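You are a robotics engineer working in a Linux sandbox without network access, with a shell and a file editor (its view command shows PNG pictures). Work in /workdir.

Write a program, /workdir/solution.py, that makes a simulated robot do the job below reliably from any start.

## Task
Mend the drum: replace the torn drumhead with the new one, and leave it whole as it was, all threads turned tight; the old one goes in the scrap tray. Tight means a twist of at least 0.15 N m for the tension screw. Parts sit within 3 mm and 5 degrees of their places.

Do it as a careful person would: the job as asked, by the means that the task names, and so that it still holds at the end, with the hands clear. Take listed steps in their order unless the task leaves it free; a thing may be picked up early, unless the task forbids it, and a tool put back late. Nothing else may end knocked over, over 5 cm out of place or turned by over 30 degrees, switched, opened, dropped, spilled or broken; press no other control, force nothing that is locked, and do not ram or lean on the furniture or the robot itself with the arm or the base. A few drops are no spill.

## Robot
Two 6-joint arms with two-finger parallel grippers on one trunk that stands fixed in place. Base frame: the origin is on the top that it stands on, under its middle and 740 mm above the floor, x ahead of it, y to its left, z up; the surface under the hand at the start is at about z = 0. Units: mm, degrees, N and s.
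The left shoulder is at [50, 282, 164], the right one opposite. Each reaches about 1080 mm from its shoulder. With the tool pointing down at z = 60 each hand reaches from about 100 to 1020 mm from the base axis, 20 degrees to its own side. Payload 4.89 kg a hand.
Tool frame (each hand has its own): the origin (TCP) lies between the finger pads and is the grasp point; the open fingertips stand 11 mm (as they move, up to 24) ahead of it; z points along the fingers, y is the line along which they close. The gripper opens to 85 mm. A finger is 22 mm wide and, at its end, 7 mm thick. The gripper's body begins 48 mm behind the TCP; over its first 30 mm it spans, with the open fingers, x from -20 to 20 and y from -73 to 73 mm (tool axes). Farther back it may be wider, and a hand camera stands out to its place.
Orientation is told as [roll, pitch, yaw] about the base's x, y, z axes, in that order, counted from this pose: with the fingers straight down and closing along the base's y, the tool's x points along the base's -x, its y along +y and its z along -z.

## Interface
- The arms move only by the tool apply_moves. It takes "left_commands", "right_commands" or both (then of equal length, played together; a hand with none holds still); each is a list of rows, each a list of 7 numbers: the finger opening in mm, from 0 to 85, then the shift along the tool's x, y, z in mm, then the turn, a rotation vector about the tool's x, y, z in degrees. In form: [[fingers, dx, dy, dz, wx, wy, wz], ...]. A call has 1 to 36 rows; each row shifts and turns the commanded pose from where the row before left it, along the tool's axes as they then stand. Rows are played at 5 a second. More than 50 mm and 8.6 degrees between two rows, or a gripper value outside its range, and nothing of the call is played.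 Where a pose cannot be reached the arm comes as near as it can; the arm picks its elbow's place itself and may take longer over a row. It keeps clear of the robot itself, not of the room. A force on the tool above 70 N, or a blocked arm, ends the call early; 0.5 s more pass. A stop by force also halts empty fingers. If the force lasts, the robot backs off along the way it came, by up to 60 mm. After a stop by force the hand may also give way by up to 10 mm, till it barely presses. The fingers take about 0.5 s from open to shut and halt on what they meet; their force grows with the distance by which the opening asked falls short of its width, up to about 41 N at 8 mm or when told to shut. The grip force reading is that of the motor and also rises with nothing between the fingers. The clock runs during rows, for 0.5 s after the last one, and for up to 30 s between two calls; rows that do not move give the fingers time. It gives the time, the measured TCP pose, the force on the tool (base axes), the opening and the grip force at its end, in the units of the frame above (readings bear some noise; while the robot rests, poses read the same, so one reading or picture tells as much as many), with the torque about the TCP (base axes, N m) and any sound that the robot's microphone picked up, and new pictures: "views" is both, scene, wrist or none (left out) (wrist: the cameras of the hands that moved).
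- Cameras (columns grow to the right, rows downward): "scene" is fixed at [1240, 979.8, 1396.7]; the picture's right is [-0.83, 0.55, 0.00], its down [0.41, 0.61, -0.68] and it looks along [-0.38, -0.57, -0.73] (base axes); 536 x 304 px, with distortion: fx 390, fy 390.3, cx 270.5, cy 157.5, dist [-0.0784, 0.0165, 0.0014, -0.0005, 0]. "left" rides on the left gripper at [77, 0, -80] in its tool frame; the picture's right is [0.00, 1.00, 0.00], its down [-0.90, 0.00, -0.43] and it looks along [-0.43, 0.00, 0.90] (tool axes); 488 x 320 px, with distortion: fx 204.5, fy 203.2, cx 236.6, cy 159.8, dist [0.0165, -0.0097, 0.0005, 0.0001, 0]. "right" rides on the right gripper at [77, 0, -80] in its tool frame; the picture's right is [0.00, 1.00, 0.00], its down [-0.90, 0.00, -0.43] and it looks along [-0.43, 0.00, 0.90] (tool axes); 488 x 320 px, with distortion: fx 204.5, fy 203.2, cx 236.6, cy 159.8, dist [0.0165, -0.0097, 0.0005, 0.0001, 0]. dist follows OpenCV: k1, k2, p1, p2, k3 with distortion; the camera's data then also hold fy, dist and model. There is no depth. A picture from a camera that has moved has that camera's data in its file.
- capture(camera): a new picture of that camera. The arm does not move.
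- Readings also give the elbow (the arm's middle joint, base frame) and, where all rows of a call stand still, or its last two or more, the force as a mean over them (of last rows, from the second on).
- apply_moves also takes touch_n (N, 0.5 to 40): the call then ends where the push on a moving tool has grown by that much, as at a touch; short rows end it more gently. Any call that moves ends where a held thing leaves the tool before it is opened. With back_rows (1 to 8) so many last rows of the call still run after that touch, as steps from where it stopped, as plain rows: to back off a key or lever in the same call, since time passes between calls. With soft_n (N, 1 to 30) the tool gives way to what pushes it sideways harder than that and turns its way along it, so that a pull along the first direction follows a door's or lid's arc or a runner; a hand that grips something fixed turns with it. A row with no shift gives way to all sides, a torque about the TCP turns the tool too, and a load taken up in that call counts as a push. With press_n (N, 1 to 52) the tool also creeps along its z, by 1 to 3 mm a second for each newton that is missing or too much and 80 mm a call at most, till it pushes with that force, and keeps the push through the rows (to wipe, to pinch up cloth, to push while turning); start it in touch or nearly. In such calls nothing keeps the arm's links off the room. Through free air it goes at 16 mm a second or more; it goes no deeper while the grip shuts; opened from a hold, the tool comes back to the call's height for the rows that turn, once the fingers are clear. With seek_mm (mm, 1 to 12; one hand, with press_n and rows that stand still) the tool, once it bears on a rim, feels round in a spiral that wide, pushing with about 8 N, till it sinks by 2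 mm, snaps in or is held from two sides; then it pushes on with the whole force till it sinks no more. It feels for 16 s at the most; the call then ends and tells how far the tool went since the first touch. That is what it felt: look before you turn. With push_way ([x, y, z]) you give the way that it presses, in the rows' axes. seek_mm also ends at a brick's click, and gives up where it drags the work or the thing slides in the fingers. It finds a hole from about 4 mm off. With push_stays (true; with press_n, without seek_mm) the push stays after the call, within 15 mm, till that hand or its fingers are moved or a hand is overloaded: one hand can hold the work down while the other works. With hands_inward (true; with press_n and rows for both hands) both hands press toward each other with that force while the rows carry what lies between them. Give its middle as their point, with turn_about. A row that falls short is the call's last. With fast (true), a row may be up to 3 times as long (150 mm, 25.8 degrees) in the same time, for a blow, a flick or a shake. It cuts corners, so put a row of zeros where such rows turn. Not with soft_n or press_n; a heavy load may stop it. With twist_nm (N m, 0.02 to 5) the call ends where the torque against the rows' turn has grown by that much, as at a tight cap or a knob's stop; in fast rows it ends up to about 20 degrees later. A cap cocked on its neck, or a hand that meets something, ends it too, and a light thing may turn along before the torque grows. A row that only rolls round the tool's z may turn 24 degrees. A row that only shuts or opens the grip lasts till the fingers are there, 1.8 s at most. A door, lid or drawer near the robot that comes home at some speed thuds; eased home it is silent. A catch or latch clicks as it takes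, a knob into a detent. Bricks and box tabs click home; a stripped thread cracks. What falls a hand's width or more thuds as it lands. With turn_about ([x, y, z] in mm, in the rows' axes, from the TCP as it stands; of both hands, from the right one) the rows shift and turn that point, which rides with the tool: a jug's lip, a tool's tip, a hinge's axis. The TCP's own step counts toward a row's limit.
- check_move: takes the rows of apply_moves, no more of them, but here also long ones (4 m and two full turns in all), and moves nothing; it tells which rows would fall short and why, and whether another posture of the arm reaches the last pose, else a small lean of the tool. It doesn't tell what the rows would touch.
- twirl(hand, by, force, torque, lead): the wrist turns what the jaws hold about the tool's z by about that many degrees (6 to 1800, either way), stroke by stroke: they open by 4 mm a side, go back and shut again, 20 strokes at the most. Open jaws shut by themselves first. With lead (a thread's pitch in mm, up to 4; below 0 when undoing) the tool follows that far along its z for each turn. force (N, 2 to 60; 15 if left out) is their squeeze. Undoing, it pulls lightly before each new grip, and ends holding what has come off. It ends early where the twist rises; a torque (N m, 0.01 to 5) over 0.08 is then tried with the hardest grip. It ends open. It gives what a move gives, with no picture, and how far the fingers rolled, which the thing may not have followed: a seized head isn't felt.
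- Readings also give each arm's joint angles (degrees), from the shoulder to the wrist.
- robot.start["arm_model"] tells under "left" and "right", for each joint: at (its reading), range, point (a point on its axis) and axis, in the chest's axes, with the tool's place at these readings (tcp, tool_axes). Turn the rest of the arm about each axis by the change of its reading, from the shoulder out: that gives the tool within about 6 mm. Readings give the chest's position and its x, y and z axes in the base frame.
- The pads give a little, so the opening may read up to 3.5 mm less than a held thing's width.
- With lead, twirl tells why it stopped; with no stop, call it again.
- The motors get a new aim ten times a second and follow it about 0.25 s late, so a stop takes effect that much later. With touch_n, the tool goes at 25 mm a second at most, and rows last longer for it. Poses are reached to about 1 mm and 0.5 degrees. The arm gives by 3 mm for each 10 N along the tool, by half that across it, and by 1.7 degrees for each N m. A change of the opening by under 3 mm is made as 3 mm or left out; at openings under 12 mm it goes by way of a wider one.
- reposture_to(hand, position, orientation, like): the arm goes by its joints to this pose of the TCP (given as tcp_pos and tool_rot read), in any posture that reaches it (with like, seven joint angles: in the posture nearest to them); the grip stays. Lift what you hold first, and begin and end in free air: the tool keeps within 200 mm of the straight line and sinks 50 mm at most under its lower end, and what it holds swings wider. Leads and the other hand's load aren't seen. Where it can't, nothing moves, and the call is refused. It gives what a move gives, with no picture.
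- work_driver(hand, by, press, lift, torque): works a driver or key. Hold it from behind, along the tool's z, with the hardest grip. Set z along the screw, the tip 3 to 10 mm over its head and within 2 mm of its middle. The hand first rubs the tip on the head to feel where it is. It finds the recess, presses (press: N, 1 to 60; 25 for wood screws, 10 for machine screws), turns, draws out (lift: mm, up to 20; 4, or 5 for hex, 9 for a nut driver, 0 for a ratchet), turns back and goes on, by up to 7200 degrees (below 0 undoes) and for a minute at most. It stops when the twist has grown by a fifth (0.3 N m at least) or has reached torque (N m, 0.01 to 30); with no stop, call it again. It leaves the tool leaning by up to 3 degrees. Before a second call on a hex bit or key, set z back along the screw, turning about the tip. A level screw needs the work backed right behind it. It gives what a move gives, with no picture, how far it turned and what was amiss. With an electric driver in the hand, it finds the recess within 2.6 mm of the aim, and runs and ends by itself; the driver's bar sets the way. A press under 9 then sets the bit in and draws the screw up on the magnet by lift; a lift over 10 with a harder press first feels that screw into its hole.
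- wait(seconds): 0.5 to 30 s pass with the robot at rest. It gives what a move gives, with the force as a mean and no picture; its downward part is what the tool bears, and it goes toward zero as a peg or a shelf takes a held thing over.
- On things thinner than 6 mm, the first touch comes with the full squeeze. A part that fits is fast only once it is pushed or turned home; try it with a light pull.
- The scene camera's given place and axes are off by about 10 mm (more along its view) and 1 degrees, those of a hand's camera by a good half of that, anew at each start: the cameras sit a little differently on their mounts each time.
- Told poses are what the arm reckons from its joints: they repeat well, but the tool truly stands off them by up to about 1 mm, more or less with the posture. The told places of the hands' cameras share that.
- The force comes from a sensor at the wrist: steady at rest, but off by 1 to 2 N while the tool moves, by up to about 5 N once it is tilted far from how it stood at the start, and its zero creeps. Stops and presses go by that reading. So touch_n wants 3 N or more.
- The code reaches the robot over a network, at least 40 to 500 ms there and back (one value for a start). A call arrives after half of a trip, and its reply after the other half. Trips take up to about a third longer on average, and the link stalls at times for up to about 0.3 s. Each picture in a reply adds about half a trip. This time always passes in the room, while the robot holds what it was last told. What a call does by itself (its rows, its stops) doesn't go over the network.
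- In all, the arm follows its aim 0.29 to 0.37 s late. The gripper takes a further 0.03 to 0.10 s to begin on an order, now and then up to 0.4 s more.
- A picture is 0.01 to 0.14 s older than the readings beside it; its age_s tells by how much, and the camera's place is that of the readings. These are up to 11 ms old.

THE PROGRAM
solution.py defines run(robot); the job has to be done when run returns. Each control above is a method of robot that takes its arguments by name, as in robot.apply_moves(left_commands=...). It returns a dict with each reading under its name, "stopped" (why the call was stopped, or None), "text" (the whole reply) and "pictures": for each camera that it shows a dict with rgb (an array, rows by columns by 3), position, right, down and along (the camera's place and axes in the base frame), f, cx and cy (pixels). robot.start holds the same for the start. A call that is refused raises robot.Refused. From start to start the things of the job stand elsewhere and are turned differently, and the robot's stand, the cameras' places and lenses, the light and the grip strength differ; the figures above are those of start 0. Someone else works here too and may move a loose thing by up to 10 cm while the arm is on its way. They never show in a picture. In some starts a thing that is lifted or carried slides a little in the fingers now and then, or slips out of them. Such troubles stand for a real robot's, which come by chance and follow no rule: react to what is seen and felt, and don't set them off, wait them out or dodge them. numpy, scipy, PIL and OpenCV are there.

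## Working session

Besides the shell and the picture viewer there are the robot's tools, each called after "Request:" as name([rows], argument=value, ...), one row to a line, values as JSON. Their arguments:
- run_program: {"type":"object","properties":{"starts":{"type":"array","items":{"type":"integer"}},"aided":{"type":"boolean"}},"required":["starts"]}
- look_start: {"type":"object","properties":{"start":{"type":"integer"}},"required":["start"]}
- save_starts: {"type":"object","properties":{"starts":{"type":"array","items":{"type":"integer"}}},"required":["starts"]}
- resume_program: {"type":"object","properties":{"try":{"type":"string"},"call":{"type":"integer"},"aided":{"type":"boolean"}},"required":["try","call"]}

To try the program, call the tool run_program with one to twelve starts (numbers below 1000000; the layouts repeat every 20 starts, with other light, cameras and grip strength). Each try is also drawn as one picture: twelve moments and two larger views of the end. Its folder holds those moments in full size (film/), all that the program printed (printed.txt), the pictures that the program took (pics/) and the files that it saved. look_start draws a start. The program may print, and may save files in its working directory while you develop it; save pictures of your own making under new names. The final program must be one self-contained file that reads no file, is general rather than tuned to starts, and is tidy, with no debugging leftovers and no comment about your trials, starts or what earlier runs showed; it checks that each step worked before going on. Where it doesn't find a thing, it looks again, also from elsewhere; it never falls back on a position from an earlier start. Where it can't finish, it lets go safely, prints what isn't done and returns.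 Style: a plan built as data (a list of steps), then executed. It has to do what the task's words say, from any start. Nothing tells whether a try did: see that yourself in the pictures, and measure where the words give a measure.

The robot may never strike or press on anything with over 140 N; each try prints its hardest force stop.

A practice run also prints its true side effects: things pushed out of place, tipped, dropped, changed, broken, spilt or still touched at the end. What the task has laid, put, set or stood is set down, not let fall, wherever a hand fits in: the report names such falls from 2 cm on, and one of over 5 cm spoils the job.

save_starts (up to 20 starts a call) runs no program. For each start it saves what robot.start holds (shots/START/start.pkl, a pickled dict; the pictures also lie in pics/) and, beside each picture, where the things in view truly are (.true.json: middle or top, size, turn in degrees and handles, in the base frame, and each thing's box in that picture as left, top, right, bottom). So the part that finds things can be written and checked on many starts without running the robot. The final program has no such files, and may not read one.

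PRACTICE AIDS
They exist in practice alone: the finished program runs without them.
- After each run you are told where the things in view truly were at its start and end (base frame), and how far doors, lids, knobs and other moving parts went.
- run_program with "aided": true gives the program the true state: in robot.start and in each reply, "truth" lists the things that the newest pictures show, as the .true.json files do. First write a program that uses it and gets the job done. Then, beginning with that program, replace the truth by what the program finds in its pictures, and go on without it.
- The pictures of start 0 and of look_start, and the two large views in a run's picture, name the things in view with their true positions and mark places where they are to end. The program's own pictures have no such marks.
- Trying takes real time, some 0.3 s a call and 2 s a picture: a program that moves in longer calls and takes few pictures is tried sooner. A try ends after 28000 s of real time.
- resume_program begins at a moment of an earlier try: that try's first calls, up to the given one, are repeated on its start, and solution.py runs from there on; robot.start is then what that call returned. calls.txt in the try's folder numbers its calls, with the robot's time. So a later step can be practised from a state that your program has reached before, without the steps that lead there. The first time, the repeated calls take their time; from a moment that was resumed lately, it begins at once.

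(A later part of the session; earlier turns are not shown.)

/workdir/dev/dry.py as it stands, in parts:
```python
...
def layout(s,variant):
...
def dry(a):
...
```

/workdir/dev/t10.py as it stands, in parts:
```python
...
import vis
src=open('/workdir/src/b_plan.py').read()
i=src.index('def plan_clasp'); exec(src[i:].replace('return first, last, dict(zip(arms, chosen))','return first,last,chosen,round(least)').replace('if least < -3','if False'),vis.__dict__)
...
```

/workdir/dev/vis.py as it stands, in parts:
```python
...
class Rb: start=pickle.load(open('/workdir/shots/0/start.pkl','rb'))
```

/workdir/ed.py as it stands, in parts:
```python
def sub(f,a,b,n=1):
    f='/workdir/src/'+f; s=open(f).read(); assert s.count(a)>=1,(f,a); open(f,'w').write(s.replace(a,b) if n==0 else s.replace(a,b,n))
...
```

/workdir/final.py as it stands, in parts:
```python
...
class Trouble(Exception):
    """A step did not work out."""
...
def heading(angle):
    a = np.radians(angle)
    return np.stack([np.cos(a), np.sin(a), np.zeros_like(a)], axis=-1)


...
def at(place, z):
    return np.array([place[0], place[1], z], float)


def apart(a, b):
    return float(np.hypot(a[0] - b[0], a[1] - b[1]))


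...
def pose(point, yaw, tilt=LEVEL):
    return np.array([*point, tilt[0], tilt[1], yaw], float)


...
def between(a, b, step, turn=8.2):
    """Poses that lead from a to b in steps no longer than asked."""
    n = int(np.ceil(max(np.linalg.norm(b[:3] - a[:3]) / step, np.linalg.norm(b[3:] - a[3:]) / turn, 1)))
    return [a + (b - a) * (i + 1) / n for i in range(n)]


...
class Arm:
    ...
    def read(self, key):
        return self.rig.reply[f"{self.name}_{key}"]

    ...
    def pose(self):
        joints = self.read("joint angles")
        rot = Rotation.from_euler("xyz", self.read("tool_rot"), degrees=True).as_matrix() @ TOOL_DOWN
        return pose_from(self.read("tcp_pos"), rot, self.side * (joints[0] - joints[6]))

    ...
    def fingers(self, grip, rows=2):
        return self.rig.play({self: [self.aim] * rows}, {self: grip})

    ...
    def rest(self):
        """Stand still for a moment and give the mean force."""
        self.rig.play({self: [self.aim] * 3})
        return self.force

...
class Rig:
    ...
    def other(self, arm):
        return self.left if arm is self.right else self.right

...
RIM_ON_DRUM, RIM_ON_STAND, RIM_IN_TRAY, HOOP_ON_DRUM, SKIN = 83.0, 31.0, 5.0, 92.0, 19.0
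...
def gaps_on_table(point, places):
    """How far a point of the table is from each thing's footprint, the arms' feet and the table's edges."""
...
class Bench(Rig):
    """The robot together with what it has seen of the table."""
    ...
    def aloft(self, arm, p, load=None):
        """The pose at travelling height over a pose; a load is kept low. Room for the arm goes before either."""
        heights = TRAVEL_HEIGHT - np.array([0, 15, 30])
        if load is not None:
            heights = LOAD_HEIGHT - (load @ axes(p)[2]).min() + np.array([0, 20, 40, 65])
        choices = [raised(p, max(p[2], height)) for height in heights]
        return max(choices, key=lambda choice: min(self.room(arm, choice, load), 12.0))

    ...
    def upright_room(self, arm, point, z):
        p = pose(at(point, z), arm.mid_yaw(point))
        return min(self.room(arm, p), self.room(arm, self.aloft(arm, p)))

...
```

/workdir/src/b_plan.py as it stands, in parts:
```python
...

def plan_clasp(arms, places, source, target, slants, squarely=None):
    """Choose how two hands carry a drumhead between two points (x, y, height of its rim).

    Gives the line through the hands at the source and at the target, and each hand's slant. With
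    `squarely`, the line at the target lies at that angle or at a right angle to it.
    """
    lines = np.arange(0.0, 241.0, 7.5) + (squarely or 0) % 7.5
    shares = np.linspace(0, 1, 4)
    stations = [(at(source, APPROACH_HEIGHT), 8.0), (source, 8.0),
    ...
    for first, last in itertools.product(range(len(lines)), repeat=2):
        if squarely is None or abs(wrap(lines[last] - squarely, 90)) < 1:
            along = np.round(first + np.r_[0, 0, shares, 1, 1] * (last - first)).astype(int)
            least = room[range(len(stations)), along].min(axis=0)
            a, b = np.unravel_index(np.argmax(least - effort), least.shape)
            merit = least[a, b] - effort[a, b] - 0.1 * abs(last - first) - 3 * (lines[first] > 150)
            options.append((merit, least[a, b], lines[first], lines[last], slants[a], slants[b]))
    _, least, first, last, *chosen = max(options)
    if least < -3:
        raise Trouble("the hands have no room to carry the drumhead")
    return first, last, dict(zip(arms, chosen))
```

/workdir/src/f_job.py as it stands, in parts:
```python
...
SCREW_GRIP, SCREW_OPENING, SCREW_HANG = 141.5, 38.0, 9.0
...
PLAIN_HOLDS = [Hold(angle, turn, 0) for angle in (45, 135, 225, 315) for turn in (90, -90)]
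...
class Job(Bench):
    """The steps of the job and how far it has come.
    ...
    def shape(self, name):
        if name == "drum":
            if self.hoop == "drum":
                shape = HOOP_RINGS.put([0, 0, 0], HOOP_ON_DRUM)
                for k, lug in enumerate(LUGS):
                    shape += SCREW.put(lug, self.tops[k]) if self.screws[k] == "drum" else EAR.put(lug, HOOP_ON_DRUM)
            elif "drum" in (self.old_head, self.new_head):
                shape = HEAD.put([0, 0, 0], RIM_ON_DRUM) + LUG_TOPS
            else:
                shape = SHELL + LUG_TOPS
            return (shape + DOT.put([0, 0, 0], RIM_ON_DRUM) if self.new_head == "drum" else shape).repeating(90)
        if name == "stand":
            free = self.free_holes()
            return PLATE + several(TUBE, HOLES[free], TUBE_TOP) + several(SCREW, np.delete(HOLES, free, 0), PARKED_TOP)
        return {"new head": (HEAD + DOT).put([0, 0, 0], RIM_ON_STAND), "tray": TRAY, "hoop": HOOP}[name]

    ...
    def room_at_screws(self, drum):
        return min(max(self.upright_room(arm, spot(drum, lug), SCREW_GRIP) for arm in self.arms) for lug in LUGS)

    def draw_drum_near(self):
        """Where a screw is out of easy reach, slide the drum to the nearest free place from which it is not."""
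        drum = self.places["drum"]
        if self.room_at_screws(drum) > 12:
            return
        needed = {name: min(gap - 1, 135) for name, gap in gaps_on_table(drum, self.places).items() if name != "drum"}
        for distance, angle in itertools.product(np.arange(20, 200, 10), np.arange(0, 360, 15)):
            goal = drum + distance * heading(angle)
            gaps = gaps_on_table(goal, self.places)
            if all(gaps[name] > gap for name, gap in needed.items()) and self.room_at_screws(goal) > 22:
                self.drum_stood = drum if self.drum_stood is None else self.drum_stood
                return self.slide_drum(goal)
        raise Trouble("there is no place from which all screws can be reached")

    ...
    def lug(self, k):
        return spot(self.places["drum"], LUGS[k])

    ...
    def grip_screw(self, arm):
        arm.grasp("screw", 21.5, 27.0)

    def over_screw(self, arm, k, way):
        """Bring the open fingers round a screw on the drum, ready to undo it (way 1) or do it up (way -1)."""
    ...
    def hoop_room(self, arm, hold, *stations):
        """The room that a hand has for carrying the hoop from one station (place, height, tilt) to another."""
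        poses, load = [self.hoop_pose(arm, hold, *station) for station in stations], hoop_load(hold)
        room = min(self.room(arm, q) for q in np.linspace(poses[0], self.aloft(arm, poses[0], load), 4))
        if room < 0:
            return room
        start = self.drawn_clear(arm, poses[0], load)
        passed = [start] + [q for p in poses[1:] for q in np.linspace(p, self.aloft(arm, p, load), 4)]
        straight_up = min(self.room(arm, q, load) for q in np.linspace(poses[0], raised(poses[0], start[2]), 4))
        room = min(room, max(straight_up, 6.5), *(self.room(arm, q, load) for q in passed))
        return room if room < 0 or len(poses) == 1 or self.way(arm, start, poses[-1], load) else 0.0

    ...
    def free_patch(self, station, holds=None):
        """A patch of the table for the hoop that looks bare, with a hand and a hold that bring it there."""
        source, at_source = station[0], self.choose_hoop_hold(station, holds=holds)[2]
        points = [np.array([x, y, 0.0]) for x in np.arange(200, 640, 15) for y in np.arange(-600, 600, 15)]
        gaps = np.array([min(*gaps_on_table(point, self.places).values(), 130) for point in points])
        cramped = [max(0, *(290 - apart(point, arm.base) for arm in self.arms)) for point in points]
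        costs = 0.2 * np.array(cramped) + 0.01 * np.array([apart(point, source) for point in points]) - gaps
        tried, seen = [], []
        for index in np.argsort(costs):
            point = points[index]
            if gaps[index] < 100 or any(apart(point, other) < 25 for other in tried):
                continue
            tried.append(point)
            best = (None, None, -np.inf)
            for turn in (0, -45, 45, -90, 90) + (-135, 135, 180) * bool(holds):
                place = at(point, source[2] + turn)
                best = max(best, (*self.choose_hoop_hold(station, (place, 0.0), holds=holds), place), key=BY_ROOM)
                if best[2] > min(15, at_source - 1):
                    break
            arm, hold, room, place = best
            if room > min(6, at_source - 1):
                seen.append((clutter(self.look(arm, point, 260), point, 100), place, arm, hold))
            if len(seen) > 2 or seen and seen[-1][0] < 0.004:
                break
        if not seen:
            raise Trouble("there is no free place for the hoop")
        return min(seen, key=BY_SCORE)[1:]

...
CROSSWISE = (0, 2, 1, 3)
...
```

```bash
cd /workdir/dev && cat > d2.py <<'E'
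from dry import *
def mk(s,v):
    P=layout(s,v)
    class R: start=Rb.start; Refused=KeyError
    J=Job(R); J.places.update(P); return J
J=mk(15,103); J.screws=dict.fromkeys(range(4),'stand'); J.hole_of={k:k for k in range(4)}
st=(J.places['drum'],HOOP_ON_DRUM)
for arm in J.arms:
    print(arm.name,[round(J.hoop_room(arm,h,st)) for h in PLAIN_HOLDS])
for pt in ([575,-480],[275,-495],[230,300],[500,-500],[605,-420]):
    for turn in (0,-45,45,-90,90,135,-135,180):
        place=at(pt,st[0][2]+turn)
        print(pt,turn,[[round(J.hoop_room(arm,h,st,(place,0.))) for h in PLAIN_HOLDS] for arm in J.arms])
E
python d2.py
```

```text
left [60, 60, 60, -100, 30, 30, 50, 50]
right [-100, 57, 58, 58, 21, 21, 16, 16]
[575, -480] 0 [[-100, -100, -100, -100, -100, -100, -100, -100], [-100, -9, -5, -5, 0, 0, -10, -10]]
[575, -480] -45 [[-100, -100, -100, -100, -100, -100, -100, -100], [-100, -10, -7, -7, -4, -4, -5, -5]]
[575, -480] 45 [[-100, -100, -100, -100, -100, -100, -100, -100], [-100, -7, -4, -4, -5, -5, -100, -10]]
[575, -480] -90 [[-100, -100, -100, -100, -100, -100, -100, -100], [-100, -10, -9, -9, -5, -5, 0, 0]]
[575, -480] 90 [[-100, -100, -100, -100, -100, -100, -100, -100], [-100, -5, 0, 0, -10, -10, -9, -9]]
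[575, -480] 135 [[-100, -100, -100, -100, -100, -100, -100, -100], [-100, -4, -5, -5, -100, -10, -7, -7]]
[575, -480] -135 [[-100, -100, -100, -100, -100, -100, -100, -100], [-100, -5, -100, -10, -7, -7, -4, -4]]
[575, -480] 180 [[-100, -100, -100, -100, -100, -100, -100, -100], [-100, 0, -10, -10, -9, -9, -5, -5]]
[275, -495] 0 [[-32, -32, -100, -100, -100, -100, -100, -100], [-100, -100, -100, -100, 0, 0, -9, -9]]
[275, -495] -45 [[-36, -36, -100, -100, -100, -100, -100, -100], [-100, -100, -100, -100, -30, -30, -14, -14]]
[275, -495] 45 [[-100, -100, -100, -100, -100, -100, -36, -36], [-100, -100, -30, -30, -14, -14, -100, -100]]
[275, -495] -90 [[-100, -100, -32, -100, -100, -100, -100, -100], [-100, -9, -100, -100, -100, -100, 0, 0]]
[275, -495] 90 [[-100, -100, -100, -100, -100, -100, -32, -32], [-100, -100, 0, 0, -9, -9, -100, -100]]
[275, -495] 135 [[-100, -100, -100, -100, -36, -36, -100, -100], [-100, -30, -14, -14, -100, -100, -100, -100]]
[275, -495] -135 [[-100, -100, -36, -100, -100, -100, -100, -100], [-100, -14, -100, -100, -100, -100, -30, -30]]
[275, -495] 180 [[-100, -100, -100, -100, -32, -32, -100, -100], [-100, 0, -9, -9, -100, -100, -100, -100]]
[230, 300] 0 [[-100, -100, -100, -100, -18, 9, -52, -52], [-100, -39, -42, -30, -32, -32, -30, -30]]
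[230, 300] -45 [[-100, -100, -100, -100, -15, -15, -17, -17], [-100, -31, -53, -53, -31, -31, -32, -32]]
[230, 300] 45 [[-100, -100, -15, -100, -17, -17, -100, -100], [-100, -53, -31, -31, -32, -32, -31, -31]]
[230, 300] -90 [[-52, -52, -100, -100, -100, -100, -18, 9], [-100, -30, -32, -39, -42, -30, -32, -32]]
[230, 300] 90 [[-100, -100, -18, -100, -52, -52, -100, -100], [-100, -30, -32, -32, -30, -30, -32, -39]]
[230, 300] 135 [[-15, -15, -17, -100, -100, -100, -100, -100], [-100, -31, -32, -32, -31, -31, -53, -53]]
[230, 300] -135 [[-17, -17, -100, -100, -100, -100, -15, -15], [-100, -32, -31, -31, -53, -53, -31, -31]]
[230, 300] 180 [[-18, 9, -52, -100, -100, -100, -100, -100], [-100, -32, -30, -30, -32, -39, -42, -30]]
[500, -500] 0 [[-100, -100, -100, -100, -100, -100, -100, -100], [-100, -7, -5, -100, -5, -5, -8, -8]]
[500, -500] -45 [[-100, -100, -100, -100, -100, -100, -100, -100], [-100, -8, -9, -9, -6, -6, -4, -4]]
[500, -500] 45 [[-100, -100, -100, -100, -100, -100, -100, -100], [-100, -9, -6, -6, -4, -4, -8, -8]]
[500, -500] -90 [[-100, -100, -100, -100, -100, -100, -100, -100], [-100, -8, -7, -7, -5, -100, -5, -5]]
[500, -500] 90 [[-100, -100, -100, -100, -100, -100, -100, -100], [-100, -100, -5, -5, -8, -8, -7, -7]]
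[500, -500] 135 [[-100, -100, -100, -100, -100, -100, -100, -100], [-100, -6, -4, -4, -8, -8, -9, -9]]
[500, -500] -135 [[-100, -100, -100, -100, -100, -100, -100, -100], [-100, -4, -8, -8, -9, -9, -6, -6]]
[500, -500] 180 [[-100, -100, -100, -100, -100, -100, -100, -100], [-100, -5, -8, -8, -7, -7, -5, -100]]
[605, -420] 0 [[-100, -100, -100, -100, -100, -100, -100, -100], [-100, -5, -7, -7, -5, -5, -13, -13]]
[605, -420] -45 [[-100, -100, -100, -100, -100, -100, -100, -100], [-100, -10, -9, -9, -4, -4, -10, -10]]
[605, -420] 45 [[-100, -100, -100, -100, -100, -100, -100, -100], [-100, -9, -4, -4, -10, -10, -100, -10]]
[605, -420] -90 [[-100, -100, -100, -100, -100, -100, -100, -100], [-100, -13, -5, -5, -7, -7, -5, -5]]
[605, -420] 90 [[-100, -100, -100, -100, -100, -100, -100, -100], [-100, -7, -5, -5, -13, -13, -5, -5]]
[605, -420] 135 [[-100, -100, -100, -100, -100, -100, -100, -100], [-100, -4, -10, -10, -100, -10, -9, -9]]
[605, -420] -135 [[-100, -100, -100, -100, -100, -100, -100, -100], [-100, -10, -100, -10, -9, -9, -4, -4]]
[605, -420] 180 [[-100, -100, -100, -100, -100, -100, -100, -100], [-100, -5, -13, -13, -5, -5, -7, -7]]
```

```bash
cd /workdir && PYTHONPATH=$PYTHONPATH:dev python - <<'E'
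from ed import *
sub('f_job.py','''        for index in np.argsort(costs):
            point = points[index]
            if gaps[index] < 100 or any(apart(point, other) < 25 for other in tried):
''','''        for spacing, index in itertools.product((25, 5), np.argsort(costs)):
            point = points[index]
            if gaps[index] < 100 or any(apart(point, other) < spacing for other in tried):
''')
sub('f_job.py','''        needed = {name: min(gap - 1, 135) for name, gap in gaps_on_table(drum, self.places).items() if name != "drum"}
        for distance, angle in itertools.product(np.arange(20, 200, 10), np.arange(0, 360, 15)):
            goal = drum + distance * heading(angle)
            gaps = gaps_on_table(goal, self.places)
            if all(gaps[name] > gap for name, gap in needed.items()) and self.room_at_screws(goal) > 22:
''','''        before = {name: gap - 1 for name, gap in gaps_on_table(drum, self.places).items() if name != "drum"}
        wishes = ((135, 22), (115, 22), (115, 10))
        for (wide, room), distance, angle in itertools.product(wishes, range(20, 200, 10), range(0, 360, 15)):
            goal = drum + distance * heading(angle)
            gaps = gaps_on_table(goal, self.places)
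            if all(gaps[name] > min(gap, wide) for name, gap in before.items()) and self.room_at_screws(goal) > room:
''')
E
cd dev; cat > d3.py <<'E'
from dry import *
import dry as D
_tr=Bench.travel
def tr(self,arm,target,grip=None):
    try: _tr(self,arm,target,grip)
    except Trouble:
        s,e=self.aloft(arm,arm.aim),self.aloft(arm,target); o=self.other(arm).aim
        print('NOWAY',arm.name,np.round(s),np.round(e),'other',np.round(o),self.patch)
        print([round(self.room(arm,p,None,o)) for p in between(s,e,45,20)])
        raise
Bench.travel=tr
print(dry((9,100)))
E
python d3.py
```

```text
NOWAY left [ 616. -179.  284.    0.    0.   -0.] [ 652. -224.  230.    0.   -0. -123.] other [ 340. -288.  400.    0.    0.    0.] [200.  195.   11.8]
[82, 72, -100, -100, -100, -100, -100]
9.100  FAIL lay the hoop aside: the left arm has no clear way lay_hoop_aside>take_hoop_off>lift_hoop>grip_hoop>approach>tr>travel {}  hoop [0, 0] 
```

```bash
cd /workdir && PYTHONPATH=$PYTHONPATH:dev python - <<'E'
from ed import *
sub('f_job.py','''        if room < 0:
            return room
        start = self.drawn_clear''','''        unladen = min(self.room(arm, self.aloft(arm, p)) for p in poses)
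        if min(room, unladen) < 0:
            return min(room, unladen)
        start = self.drawn_clear''')
E
cd dev; cat > d4.py <<'E'
from dry import *
P=layout(1,103); P['drum']=P['drum']+[-40,0,0]
class R: start=Rb.start; Refused=KeyError
J=Job(R); J.places.update(P)
import inspect
src=open('/workdir/src/b_plan.py').read()
i=src.index('def plan_clasp'); s=src[i:].replace('> -5)','> -60)').replace("    if least < -3:\n        raise Trouble(\"the hands have no room to carry the drumhead\")\n","    print(least,first,last,chosen); print([round(room[i].max()) for i in range(len(stations))])\n")
exec(s,vis.__dict__)
for sl in (list(itertools.product((0, 10, -10, 20, -20), (0, 10, -10), (-180,))),list(itertools.product((0, 10, -10, 20, -20), (0, 10, -10), (0,-180))),list(itertools.product((0, 15, -15, 30, -30), (0, 10, -10,20,-20), (-180,)))):
    t=time.time(); vis.plan_clasp(J.arms,J.places,at(P['new head'],RIM_ON_STAND),at(P['drum'],RIM_ON_DRUM),sl); print(time.time()-t)
E
python d4.py
```

```text
-6.673057498389177 7.5 37.5 [(-20, -10, -180), (-20, -10, -180)]
[14, -1, 15, 20, 20, 20, 20, 20]
9.831614255905151
-6.673057498389177 7.5 30.0 [(-20, -10, 0), (-20, -10, 0)]
[14, -1, 15, 20, 20, 20, 20, 20]
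23.439370155334473
3.706947700557091 7.5 52.5 [(-30, 0, -180), (-30, -10, -180)]
[20, 15, 20, 20, 20, 20, 20, 20]
22.54352116584778
```

```bash
cd /workdir/dev && cp /tmp/dry100.txt /tmp/dry100_old.txt; cat > d5.py <<'E'
from dry import *
if __name__=='__main__':
    with ProcessPoolExecutor(3) as ex:
        for r in ex.map(dry,[(9,100),(19,101),(15,103),(18,103)]+[(s,0) for s in range(20)]): print(r,flush=True)
E
nproc; timeout 570 python d5.py
```

```text
2
9.100  ok  hoop [583.0, -179.0] 
19.101  ok shift 30 hoop [609.0, -84.0] 
15.103  ok  hoop [573.0, -47.0] 
18.103  ok shift 120 hoop [560.0, -139.0] 
0.0  ok  hoop [576.0, -76.0] 
1.0  ok shift 110 hoop [559.0, -130.0] 
2.0  ok shift 19 hoop [584.0, -105.0] 
3.0  ok  hoop [468.0, -37.0] 
4.0  ok  hoop [604.0, -97.0] 
5.0  ok  hoop [557.0, -11.0] 
6.0  ok  hoop [504.0, -89.0] 
7.0  ok shift 30 hoop [611.0, -110.0] 
8.0  ok  hoop [585.0, -147.0] 
9.0  ok  hoop [574.0, 29.0] 
10.0  ok  hoop [581.0, -44.0] 
11.0  ok  hoop [540.0, -55.0] 
12.0  ok  hoop [470.0, -98.0] 
13.0  ok shift 20 hoop [592.0, -99.0] 
14.0  ok  hoop [537.0, -86.0] 
15.0  ok  hoop [498.0, -110.0] 
16.0  ok  hoop [514.0, -63.0] 
17.0  ok  hoop [506.0, -72.0] 
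18.0  ok shift 140 hoop [549.0, -101.0] 
19.0  ok shift 29 hoop [579.0, -94.0] 
```

```bash
cd /workdir && grep -n "STEP put in screw 3" runs/045_start300/log.txt; sed -n 478,548p runs/045_start300/log.txt | cut -c1-230
```

```text
458:== STEP put in screw 3 call 356 
   pin 25 0.97 [576.7, -94.7] off [-3.4, 6.1]
   pin 25 0.95 [576.5, -93.7] off [0.9, -9.0]
   pin 25 0.7 [578.9, -102.1] off [-3.4, 6.6]
   pin 25 0.95 [576.2, -92.5] off [2.8, -15.7]
   pin 25 0.97 [576.7, -94.5] off [-1.2, -1.8]
   TIP ([-1.5, -1.7, 76.0], 0)
#368 t=881.8 l [579.8, -103.3, 313.2] [-0.3, -0.1, -74.4] F [1.1, -0.2, -0.2] T [0.02, 0.16, -0.03] o 24.4 43.3 
#369 view v0369l [('drum', [574.0, -77.0, 50.0], 92.0, 0), ('new', [574.0, -77.0, 92.0], 84.0, 0), ('hoop', [574.0, -78.0, 102.0], 92.0, 0), ('crew', [579.0, -104.0, 271.0], -30.0, 2), ('crew', [538.0, 53.0, 41.0], -52.0, 1), ('cr
   fit 150 0.8 1.0 [573.5, -76.6, -42.7] was [571.9, -73.4, -43.8]
#370 t=888.4 l [502.8, -13.1, 229.5] [-0.2, 0.0, 128.0] F [1.1, 0.1, -0.2] T [-0.02, 0.14, 0.0] o 24.4 42.3 
#371 t=890.8 l [503.0, -13.4, 187.1] [-0.2, -0.1, 128.4] F [1.2, 0.4, 0.0] T [-0.07, 0.16, 0.0] o 24.4 42.9 {'touch_n': 5.0}
#372 t=892.1 l [503.0, -13.4, 187.2] [-0.2, -0.1, 128.4] F [1.04, 0.29, -0.04] T [-0.07, 0.14, 0.0] o 24.1 43.6 
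#373 t=896.6 l [503.7, -13.7, 158.8] [-0.2, -0.1, 128.4] F [1.2, -0.1, -0.4] T [-0.01, 0.17, 0.01] o 24.1 42.5 {'touch_n': 3.5}
#374 t=897.7 l [502.7, -14.1, 152.4] [-0.2, -0.1, 128.4] F [1.4, 0.0, 0.1] T [0.01, 0.2, 0.01] o 24.1 42.6 
#375 t=898.6 l [503.8, -14.6, 153.1] [0.3, 0.1, 127.9] F [0.5, -0.1, -0.8] T [0.01, 0.07, 0.01] o 24.1 42.4 
#376 t=899.5 l [502.9, -15.5, 152.9] [-0.2, -0.1, 128.4] F [1.1, -0.3, -0.2] T [0.04, 0.14, 0.01] o 24.1 42.9 
#377 t=901.9 l [502.7, -14.8, 143.4] [-0.3, -0.2, 128.4] F [1.2, 0.6, 0.2] T [0.02, 0.08, 0.0] o 24.1 43.1 {'touch_n': 3.5} stopped in row 9 (left hand): TOUCH
#378 t=904.2 l [501.3, -13.4, 138.1] [0.0, 0.5, 68.3] F [-0.6, 1.2, -0.1] T [-0.08, 0.03, 0.02] o 24.1 43.4 {'press_n': 4}
#379 t=905.7 l [501.0, -13.4, 140.8] [0.0, 0.5, 68.3] F [1.01, -0.36, -1.48] T [0.06, 0.11, 0.0] o 24.1 42.8 
#380 t=908.2 l [503.3, -15.7, 152.2] [-0.1, -0.3, 127.8] F [0.5, -0.1, -0.1] T [0.06, 0.15, 0.0] o 24.1 42.5 
#381 t=909.1 l [503.9, -15.0, 153.0] [-0.2, 0.0, 128.3] F [-1.8, 1.8, -0.9] T [0.01, 0.14, 0.0] o 24.1 42.8 
#382 t=910.0 l [504.9, -15.6, 152.8] [-0.1, -0.2, 128.3] F [-2.8, 2.4, 0.7] T [0.15, 0.3, -0.01] o 24.1 42.5 
#383 t=910.9 l [505.1, -15.4, 153.0] [0.3, -0.1, 128.2] F [-2.4, 2.4, -1.1] T [0.18, 0.23, 0.0] o 24.1 43.0 
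#384 t=913.1 l [505.5, -15.2, 145.7] [0.2, 0.3, 128.3] F [0.0, 0.0, -0.7] T [0.1, 0.13, 0.0] o 24.1 43.2 {'touch_n': 3.5} stopped in row 8 (left hand): TOUCH
#385 t=915.0 l [505.3, -14.9, 140.8] [0.3, 0.2, 128.3] F [-0.42, 0.32, 1.31] T [0.07, 0.27, 0.0] o 24.1 42.7 {'press_n': 4, 'soft_n': 1}
#386 t=917.5 l [502.1, -14.4, 140.7] [0.2, 0.4, 67.8] F [-5.1, -0.2, 3.7] T [-0.06, 0.54, 0.02] o 24.1 43.1 {'press_n': 4}
#387 t=919.0 l [503.3, -14.3, 142.7] [-0.2, 0.1, 67.8] F [-0.5, -0.83, 0.5] T [0.02, 0.21, -0.02] o 24.1 42.2 
#388 t=920.5 l [503.9, -14.4, 144.3] [-0.3, 0.0, 67.8] F [0.33, -0.4, -0.61] T [0.05, 0.09, -0.02] o 24.1 43.3 
#389 t=923.0 l [504.5, -16.6, 152.3] [-0.7, -0.2, 128.4] F [-1.5, 2.8, -0.8] T [0.09, 0.25, -0.01] o 24.1 42.9 
#390 t=923.9 l [505.0, -13.9, 153.1] [-0.3, 0.5, 128.0] F [0.8, 0.4, -0.3] T [-0.07, 0.1, 0.0] o 24.1 43.2 
#391 t=924.9 l [504.3, -13.4, 152.8] [0.3, 0.2, 127.9] F [0.9, -0.5, -0.2] T [-0.01, 0.08, 0.0] o 24.1 42.6 
#392 t=925.7 l [504.6, -13.7, 152.7] [0.0, -0.4, 128.5] F [0.8, -0.4, -0.5] T [0.01, 0.09, 0.0] o 24.1 42.8 
#393 t=928.7 l [503.4, -12.6, 137.8] [0.0, -0.5, 128.5] F [-2.7, 2.4, -1.6] T [0.0, 0.07, -0.01] o 24.1 42.5 {'touch_n': 3.5} stopped in row 11 (left hand): TOUCH
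#394 t=929.9 l [504.2, -13.2, 154.6] [-0.2, 0.1, 127.9] F [0.4, -0.3, -0.4] T [0.02, 0.05, 0.0] o 24.1 42.9 
#395 t=930.8 l [502.8, -13.5, 153.2] [0.3, 0.2, 128.4] F [0.8, 0.9, -0.4] T [-0.1, 0.11, 0.0] o 24.1 42.6 
#396 t=931.6 l [502.1, -13.1, 153.0] [-0.2, 0.1, 127.9] F [1.0, -0.3, -0.3] T [0.02, 0.08, 0.0] o 24.1 42.9 
#397 t=934.4 l [502.7, -13.2, 141.7] [-0.2, 0.1, 127.9] F [0.9, -0.7, 0.2] T [-0.02, -0.07, 0.0] o 24.1 42.7 {'touch_n': 3.5} stopped in row 11 (left hand): TOUCH
#398 t=936.7 l [499.1, -12.7, 140.4] [0.4, 0.4, 68.2] F [-1.6, -1.5, 0.6] T [-0.27, 0.27, 0.02] o 24.1 42.9 {'press_n': 4}
#399 t=938.3 l [500.5, -11.9, 142.8] [0.3, -0.1, 68.1] F [0.53, -0.02, -0.1] T [-0.04, 0.15, 0.0] o 24.1 42.7 
#400 t=939.8 l [500.5, -11.9, 143.7] [0.3, -0.1, 68.1] F [0.89, 0.43, -0.08] T [-0.08, 0.13, 0.0] o 24.1 42.8 
#401 t=942.3 l [501.4, -13.3, 152.4] [-0.4, 0.0, 128.3] F [0.5, -0.1, 0.1] T [-0.01, 0.07, -0.01] o 24.1 42.5 
#402 t=943.2 l [501.2, -15.4, 153.1] [0.0, 0.2, 128.2] F [1.1, 0.2, -0.1] T [-0.02, 0.15, 0.0] o 24.1 43.0 
#403 t=945.6 l [501.3, -15.5, 143.6] [0.0, 0.2, 128.2] F [0.5, 0.3, 1.0] T [-0.04, 0.07, 0.0] o 24.1 42.6 {'touch_n': 3.5} stopped in row 9 (left hand): TOUCH
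#404 t=947.5 l [501.3, -15.5, 143.6] [0.0, 0.1, 128.2] F [0.18, 0.63, 3.11] T [-0.01, 0.12, 0.0] o 24.1 43.2 {'press_n': 4, 'soft_n': 1}
#405 t=949.8 l [498.6, -14.0, 137.8] [0.1, -0.2, 67.8] F [-1.1, 1.2, 3.2] T [0.06, 0.2, 0.01] o 24.1 42.7 {'press_n': 4}
#406 t=951.4 l [498.4, -14.2, 139.1] [0.1, -0.1, 68.1] F [-0.58, 0.52, 0.02] T [0.07, 0.24, 0.0] o 24.1 42.8 
#407 t=952.9 l [498.6, -14.4, 139.2] [0.3, -0.1, 68.1] F [-1.71, 1.25, -1.09] T [0.13, 0.26, 0.02] o 24.1 43.0 
#408 t=954.4 l [499.1, -14.2, 141.8] [-0.1, -0.1, 68.1] F [-0.47, 0.76, -0.83] T [-0.04, 0.09, -0.01] o 24.1 42.7 
#409 t=956.9 l [500.9, -15.0, 151.2] [-0.1, -0.1, 128.7] F [0.7, -0.1, -0.8] T [0.05, 0.04, 0.0] o 24.1 43.3 
#410 t=957.8 l [502.0, -16.5, 152.7] [0.2, -0.1, 128.1] F [-2.3, 2.2, -0.3] T [0.2, 0.23, -0.01] o 24.1 42.9 
#411 t=958.7 l [501.8, -16.8, 152.8] [0.0, -0.2, 128.2] F [-1.3, 3.6, -2.2] T [0.24, 0.17, -0.01] o 24.1 42.3 
#412 t=959.6 l [502.2, -17.7, 152.7] [0.0, -0.3, 128.2] F [-2.0, 4.0, -1.6] T [0.23, 0.18, -0.01] o 24.1 42.3 
#413 t=960.9 l [502.5, -17.3, 152.2] [0.1, 0.2, 128.2] F [0.4, 0.4, -0.8] T [0.05, 0.15, -0.02] o 24.1 42.6 {'touch_n': 3.5} stopped in row 4 (left hand): TOUCH
#414 t=962.8 l [502.1, -16.7, 147.7] [0.0, 0.2, 128.2] F [-0.35, 1.91, 0.76] T [-0.02, 0.04, 0.01] o 24.1 42.8 {'press_n': 4, 'soft_n': 1}
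#415 t=965.1 l [498.9, -15.5, 142.0] [0.3, -0.3, 68.0] F [-3.3, 2.6, 0.5] T [0.17, 0.28, 0.02] o 24.1 43.6 {'press_n': 4}
#416 t=966.6 l [499.2, -15.1, 144.6] [0.1, -0.3, 68.2] F [-1.62, 1.61, -1.09] T [0.18, 0.19, 0.0] o 24.1 42.9 
#417 t=969.1 l [501.5, -17.0, 153.0] [0.0, 0.4, 128.3] F [0.3, -0.2, -0.5] T [0.0, 0.03, 0.01] o 24.1 43.2 
#418 t=970.0 l [503.6, -16.8, 153.0] [0.1, 0.2, 128.3] F [-1.1, 1.3, 0.0] T [0.02, 0.21, 0.0] o 24.1 42.6 
#419 t=970.9 l [504.0, -17.1, 153.0] [-0.3, -0.3, 128.3] F [-1.5, 2.0, 0.9] T [0.02, 0.29, 0.01] o 24.1 43.1 
#420 t=971.8 l [504.1, -16.8, 153.0] [0.1, -0.1, 128.3] F [-2.5, 3.2, 1.2] T [0.14, 0.27, 0.01] o 24.1 43.2 
#421 t=973.4 l [504.5, -17.6, 150.2] [0.0, 0.0, 128.3] F [0.6, 0.7, -0.1] T [-0.1, 0.08, -0.01] o 24.1 43.2 {'touch_n': 3.5} stopped in row 5 (left hand): TOUCH
#422 t=975.3 l [504.2, -17.1, 145.5] [-0.1, 0.1, 127.8] F [-0.91, 1.3, 0.62] T [-0.02, 0.1, 0.01] o 24.1 43.0 {'press_n': 4, 'soft_n': 1}
#423 t=977.6 l [500.6, -15.6, 142.3] [1.1, 0.2, 68.6] F [-7.4, 0.9, 4.9] T [0.2, 0.61, 0.08] o 24.1 42.8 {'press_n': 4}
#424 t=979.1 l [501.4, -14.6, 143.0] [0.8, -0.3, 68.3] F [-3.46, 3.48, -0.84] T [0.16, 0.28, 0.03] o 24.1 43.1 
#425 t=980.6 l [501.7, -14.9, 144.0] [0.9, -0.4, 68.3] F [-3.94, 4.37, -1.17] T [0.21, 0.39, 0.04] o 24.1 42.3 
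#426 t=982.1 l [502.0, -14.6, 145.9] [0.9, -0.4, 68.3] F [-4.24, 4.53, -1.56] T [0.22, 0.31, 0.04] o 24.1 42.8 
#427 t=985.2 l [504.1, -13.6, 157.6] [-0.5, 0.6, 127.9] F [0.8, 0.6, -0.8] T [-0.08, 0.05, -0.01] o 24.1 42.4 
!! TROUBLE Trouble('the screw does not find its thread')
#428 t=988.9 l [504.0, -13.8, 199.7] [-0.5, 0.6, 127.8] F [0.5, 0.5, 0.2] T [-0.07, 0.06, -0.01] o 24.1 42.5 {'touch_n': 4}
#429 t=989.8 r [340.0, -287.8, 400.0] [-0.1, -0.2, -0.3] F [0.88, -0.26, 0.02] T [0.07, 0.11, -0.01] o 22.4 0.0 
#430 t=991.5 l [570.9, -56.7, 229.6] [-0.1, 0.0, 96.9] F [0.7, -0.3, -0.9] T [0.03, 0.1, 0.0] o 24.1 42.5 
```

```bash
cd /workdir && cat res.py; cat v/exp_hoop.py | head -30; grep -n "STEP" runs/045_start313/log.txt | tail -8; sed -n '/STEP tighten screw 1/,/STEP tighten screw 3/p' runs/045_start313/log.txt | cut -c1-200
```

```text
"""res.py RUN 'step' [experiment.py]: build solution.py that goes on from that step; prints the call number"""
import sys,glob,pickle,base64,subprocess,numpy as np
run,step=sys.argv[1:3]
f=glob.glob(f'runs/{run}/state_*{step.replace(" ","_")}*.pkl'); assert len(f)==1,f
d=pickle.load(open(f[0],'rb')); name=f[0].split('state_')[1][:-4].replace('_',' ')
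def plain(x):
    if isinstance(x,np.ndarray): return f'np.array({x.tolist()})'
    if isinstance(x,dict): return '{'+','.join(f'{k!r}:{plain(v)}' for k,v in x.items())+'}'
    if isinstance(x,(tuple,list)): return '('+''.join(plain(v)+',' for v in x)+')'
    if isinstance(x,np.generic): return repr(x.item())
    return repr(x)
open('v/resume.py','w').write(f'''
_init=Job.__init__
def init(self,robot):
    _init(self,robot); self.__dict__.update({plain(d['state'])})
    self.holder=getattr(self,self.holder) if self.holder else None
    for a,m in zip(self.arms,{plain(d['mounts'])}): self.mounts[a][:]=m
    robot.n={d['n']}
Job.__init__=init
PLAN=PLAN[[s[0] for s in PLAN].index({name!r}):]
''')
subprocess.run(['./mk.sh','src/dev.py',*sys.argv[3:],'v/resume.py']); print('call',d['n'])

def drop_hoop(job,n):
    P=job.places; S=job.robot
    rng=np.random.default_rng(int(abs(P['drum'][0]*1000))%100000+7*n)
    job.lay_hoop_aside()
    arm,hold,_,P['hoop']=job.way_back()
    job.measure(arm,'drum'); job.measure(arm,'hoop'); job.patch=P['hoop']
    job.lift_hoop(arm,hold,job.patch,0.0)
    over=job.hoop_pose(arm,hold,P['drum'],HOOP_ON_DRUM); under=job.hoop_pose(arm,hold,job.patch,0.0)
    outbound=rng.random()<.5
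    if outbound: job.travel(arm,over); way=job.way(arm,arm.aim,under,arm.load)
    else: way=job.way(arm,arm.aim,over,arm.load); arm.go(way[0])
    poses=[p for a,b in zip(way,way[1:]) for p in between(a,b,45.0)]
    far=rng.uniform(10,170) if rng.random()<.75 else rng.uniform(0,apart(job.patch,P['drum']))
    mid=arm.load.mean(0); i=int(np.argmin([abs(apart(point_of(p,mid),P['drum'])-far) for p in poses]))
    rows=arm.rows(poses[:i+3],0)
    for r in rows[i:]: r[0]=14.0
    job.reply=S.apply_moves(**{arm.name+'_commands':rows})
    arm.grip,arm.least_opening,arm.load=14.0,0.0,None
    S.say('!! dropped','out' if outbound else 'back',round(apart(point_of(poses[i],mid),P['drum'])),r1(point_of(poses[i],mid)))
    job.recover()
def again(job): job.lay_hoop_aside()
PLAN=PLAN[:7]
ATTEMPTS=2
for n in range(5): PLAN+=[(f'drop {n}',drop_hoop,n),(f'recover {n}',again)]
708:== STEP run screw 2 down call 549 
747:== STEP run screw 4 down call 585 
784:== STEP tighten screw 1 call 619 
802:== STEP tighten screw 3 call 634 
820:== STEP tighten screw 2 call 649 
837:== STEP tighten screw 4 call 663 
859:== STEP slide the drum back call 682 
860:== STEP clear the hands call 682 
== STEP tighten screw 1 call 619 
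#620 t=1582.0 l [613.2, -142.6, 306.1] [-0.1, -0.1, -58.4] F [-0.2, -0.2, 0.4] T [0.05, -0.04, -0.06] o 38.4 0.1 
#621 view v0621l [('drum', [598.0, -121.0, 50.0], 95.0, 0), ('new', [598.0, -120.0, 92.0], 109.0, 0), ('hoop', [598.0, -120.0, 102.0], 95.0, 0), ('crew', [525.0, -59.0, 94.0], 168.0, 0), ('crew', [536
   fit 150 0.79 1.0 [599.5, -121.1, -40.4] was [599.9, -119.4, -40.6]
   pin 24 0.54 [673.3, -184.6] off [0.7, -1.3]
#622 t=1588.8 l [672.7, -179.8, 200.5] [0.2, -0.1, 125.9] F [0.1, -0.5, 0.4] T [0.07, 0.01, -0.03] o 38.4 0.0 
#623 t=1592.4 l [672.1, -181.5, 141.9] [0.2, 0.0, 125.3] F [-0.4, -0.7, 0.7] T [0.11, -0.05, -0.04] o 38.4 0.0 {'touch_n': 5.0}
#624 t=1593.7 l [673.0, -183.3, 141.8] [-0.3, -0.2, 124.3] F [-0.2, -0.3, 0.2] T [0.05, -0.03, -0.03] o 38.4 0.0 
#625 t=1595.3 l [672.6, -183.5, 141.8] [-0.2, 0.2, 124.3] F [-1.07, -2.04, 0.3] T [0.05, 0.01, -0.03] o 24.1 45.3 
#626 t=1596.5 l [672.6, -183.6, 141.8] [-0.2, 0.1, 123.5] F [-0.2, -0.8, 0.4] T [0.06, 0.03, -0.2] o 24.1 44.9 {'twist_nm': 0.08} stopped in row 2 (left hand): the torque grew by the amount asked
#627 t=1598.1 l [672.6, -183.6, 141.8] [-0.2, 0.1, 123.9] F [-0.05, -0.43, 0.4] T [0.08, -0.01, -0.04] o 38.1 0.1 
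#628 t=1599.4 l [672.6, -183.6, 141.8] [-0.2, 0.1, 124.9] F [-0.4, -0.4, 0.2] T [0.07, -0.07, -0.05] o 38.1 0.2 
#629 t=1601.0 l [672.6, -183.6, 141.8] [-0.2, 0.1, 124.9] F [-0.27, -0.37, 0.3] T [0.08, -0.06, -0.05] o 38.1 0.1 
#630 t=1602.6 l [672.6, -183.6, 142.0] [-0.2, 0.1, 124.9] F [-0.28, -0.36, 0.71] T [0.07, -0.03, -0.03] o 24.4 44.7 
#631 t=1603.8 l [672.6, -183.6, 141.9] [-0.2, 0.2, 121.2] F [-0.7, -0.6, 0.4] T [0.06, -0.06, 0.17] o 24.4 45.3 
#632 t=1605.1 l [672.5, -183.6, 141.9] [-0.2, 0.2, 119.0] F [-0.4, -0.5, 0.4] T [0.06, -0.02, 0.19] o 24.4 45.0 
#633 t=1606.3 l [672.5, -183.6, 141.9] [-0.2, 0.2, 116.4] F [-0.3, -0.6, 0.5] T [0.07, -0.02, 0.21] o 24.4 44.9 
#634 t=1608.0 l [672.5, -183.6, 141.9] [-0.2, 0.2, 115.8] F [-0.14, -0.59, 0.52] T [0.07, -0.04, -0.04] o 38.1 0.2 
== STEP tighten screw 3 call 634 
```

```bash
cd /workdir && cat > v/exp_tight.py <<'E'

def probe(job,k):
    arm = max(job.arms, key=lambda arm: min(job.upright_room(arm, job.lug(k), SCREW_GRIP), 30.0))
    start=job.over_screw(arm,k,-0.5); arm.rest(); u=arm.twist; job.grip_screw(arm); out=[]; y0=arm.pose[5]
    for _ in range(4):
        job.turn(arm,k,-1.2); out.append((round(arm.pose[5]-y0,1),round(arm.twist-u,2)))
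    for _ in range(14):
        job.turn(arm,k,2.5); out.append((round(arm.pose[5]-y0,1),round(arm.twist-u,2)))
    arm.fingers(SCREW_OPENING); print(k,[(float(a),float(b)) for a,b in out])
_P=list(PLAN)
PLAN=[('slide the drum back',lambda j:0)]+[(f'probe {k}',probe,k) for k in CROSSWISE]
E
python res.py 045_start313 'slide the drum back' v/exp_tight.py
```

```text
call 682
```

Request:
resume_program(try="045_start313", call=682, aided=true)

```text
start 313: the program ran to its end; ended at 1837 s after 100 calls; force stops 0; side effects: none; picture: runs/046_start313/film.png
truly, at the start (base frame, mm): small drum middle [592.0, -119.0, 50.0], turned 97.0 degrees; new drumhead middle [416.0, -329.0, 40.0], turned 94.0 degrees; drum hoop middle [592.0, -119.0, 102.0], turned 97.0 degrees; tension screw middle [516.0, -59.0, 94.0], turned 97.0 degrees; tension screw middle [532.0, -194.0, 94.0], turned 97.0 degrees; tension screw middle [667.0, -178.0, 94.0], turned 97.0 degrees; tension screw middle [651.0, -44.0, 94.0], turned 97.0 degrees; torn drumhead middle [592.0, -119.0, 92.0], turned 97.0 degrees; scrap tray top [454.0, 298.0, 5.0], turned 97.0 degrees; screw stand middle [524.0, 74.0, 23.0], turned 101.0 degrees; drumhead stand middle [416.0, -329.0, 24.0], turned 94.0 degrees; scrap tray middle [454.0, 298.0, 14.0], turned 97.0 degrees; drum leaflet middle [200.0, -75.0, 133.0], turned 90.0 degrees
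truly, at the end (base frame, mm): small drum middle [599.0, -121.0, 50.0], turned 95.0 degrees; new drumhead middle [599.0, -120.0, 92.0], turned 109.0 degrees; drum hoop middle [599.0, -120.0, 102.0], turned 95.0 degrees; tension screw middle [526.0, -59.0, 94.0], turned -178.0 degrees; tension screw middle [536.0, -194.0, 94.0], turned -156.0 degrees; tension screw middle [672.0, -183.0, 94.0], turned -180.0 degrees; tension screw middle [661.0, -48.0, 94.0], turned -145.0 degrees; torn drumhead middle [453.0, 297.0, 14.0], turned 97.0 degrees; scrap tray top [454.0, 298.0, 5.0], turned 97.0 degrees; drumhead stand middle [416.0, -329.0, 24.0], turned 94.0 degrees; screw stand middle [530.0, 73.0, 23.0], turned 101.0 degrees; drum leaflet middle [200.0, -75.0, 133.0], turned 90.0 degrees
0 [(-0.6, 0.27), (-1.6, 0.29), (-3.0, 0.29), (-4.0, 0.29), (-2.8, -0.26), (0.0, -0.19), (2.2, -0.14), (4.8, -0.26), (7.4, -0.27), (9.5, -0.25), (12.2, -0.23), (14.9, -0.2), (17.4, -0.17), (19.8, -0.15), (22.7, -0.11), (25.0, -0.09), (27.5, -0.05), (30.0, -0.02)]
2 [(-0.5, 0.27), (-1.9, 0.27), (-3.0, 0.26), (-4.4, 0.27), (-2.8, -0.17), (-0.2, -0.22), (1.9, -0.28), (4.4, -0.28), (7.0, -0.26), (9.7, -0.24), (12.3, -0.2), (14.7, -0.18), (17.4, -0.16), (19.7, -0.13), (22.5, -0.1), (24.9, -0.07), (27.4, -0.04), (29.9, -0.04)]
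1 [(-0.8, 0.17), (-2.0, 0.17), (-3.2, 0.22), (-4.3, 0.27), (-2.8, -0.23), (0.0, -0.21), (2.5, -0.18), (4.8, -0.15), (7.6, -0.13), (9.9, -0.1), (12.7, -0.06), (15.2, -0.04), (17.8, -0.02), (20.3, -0.02), (22.9, -0.02), (25.4, -0.01), (27.7, -0.04), (30.3, -0.02)]
3 [(-0.6, 0.25), (-1.6, 0.25), (-2.7, 0.27), (-4.3, 0.27), (-2.8, -0.3), (-0.1, -0.26), (2.5, -0.24), (4.9, -0.2), (7.6, -0.19), (9.9, -0.15), (12.5, -0.12), (15.1, -0.09), (17.5, -0.07), (20.3, -0.04), (22.9, -0.04), (25.4, -0.04), (27.8, -0.03), (30.4, -0.04)]
The drum is mended.
time 1836.4 calls 782 cpu 3
```

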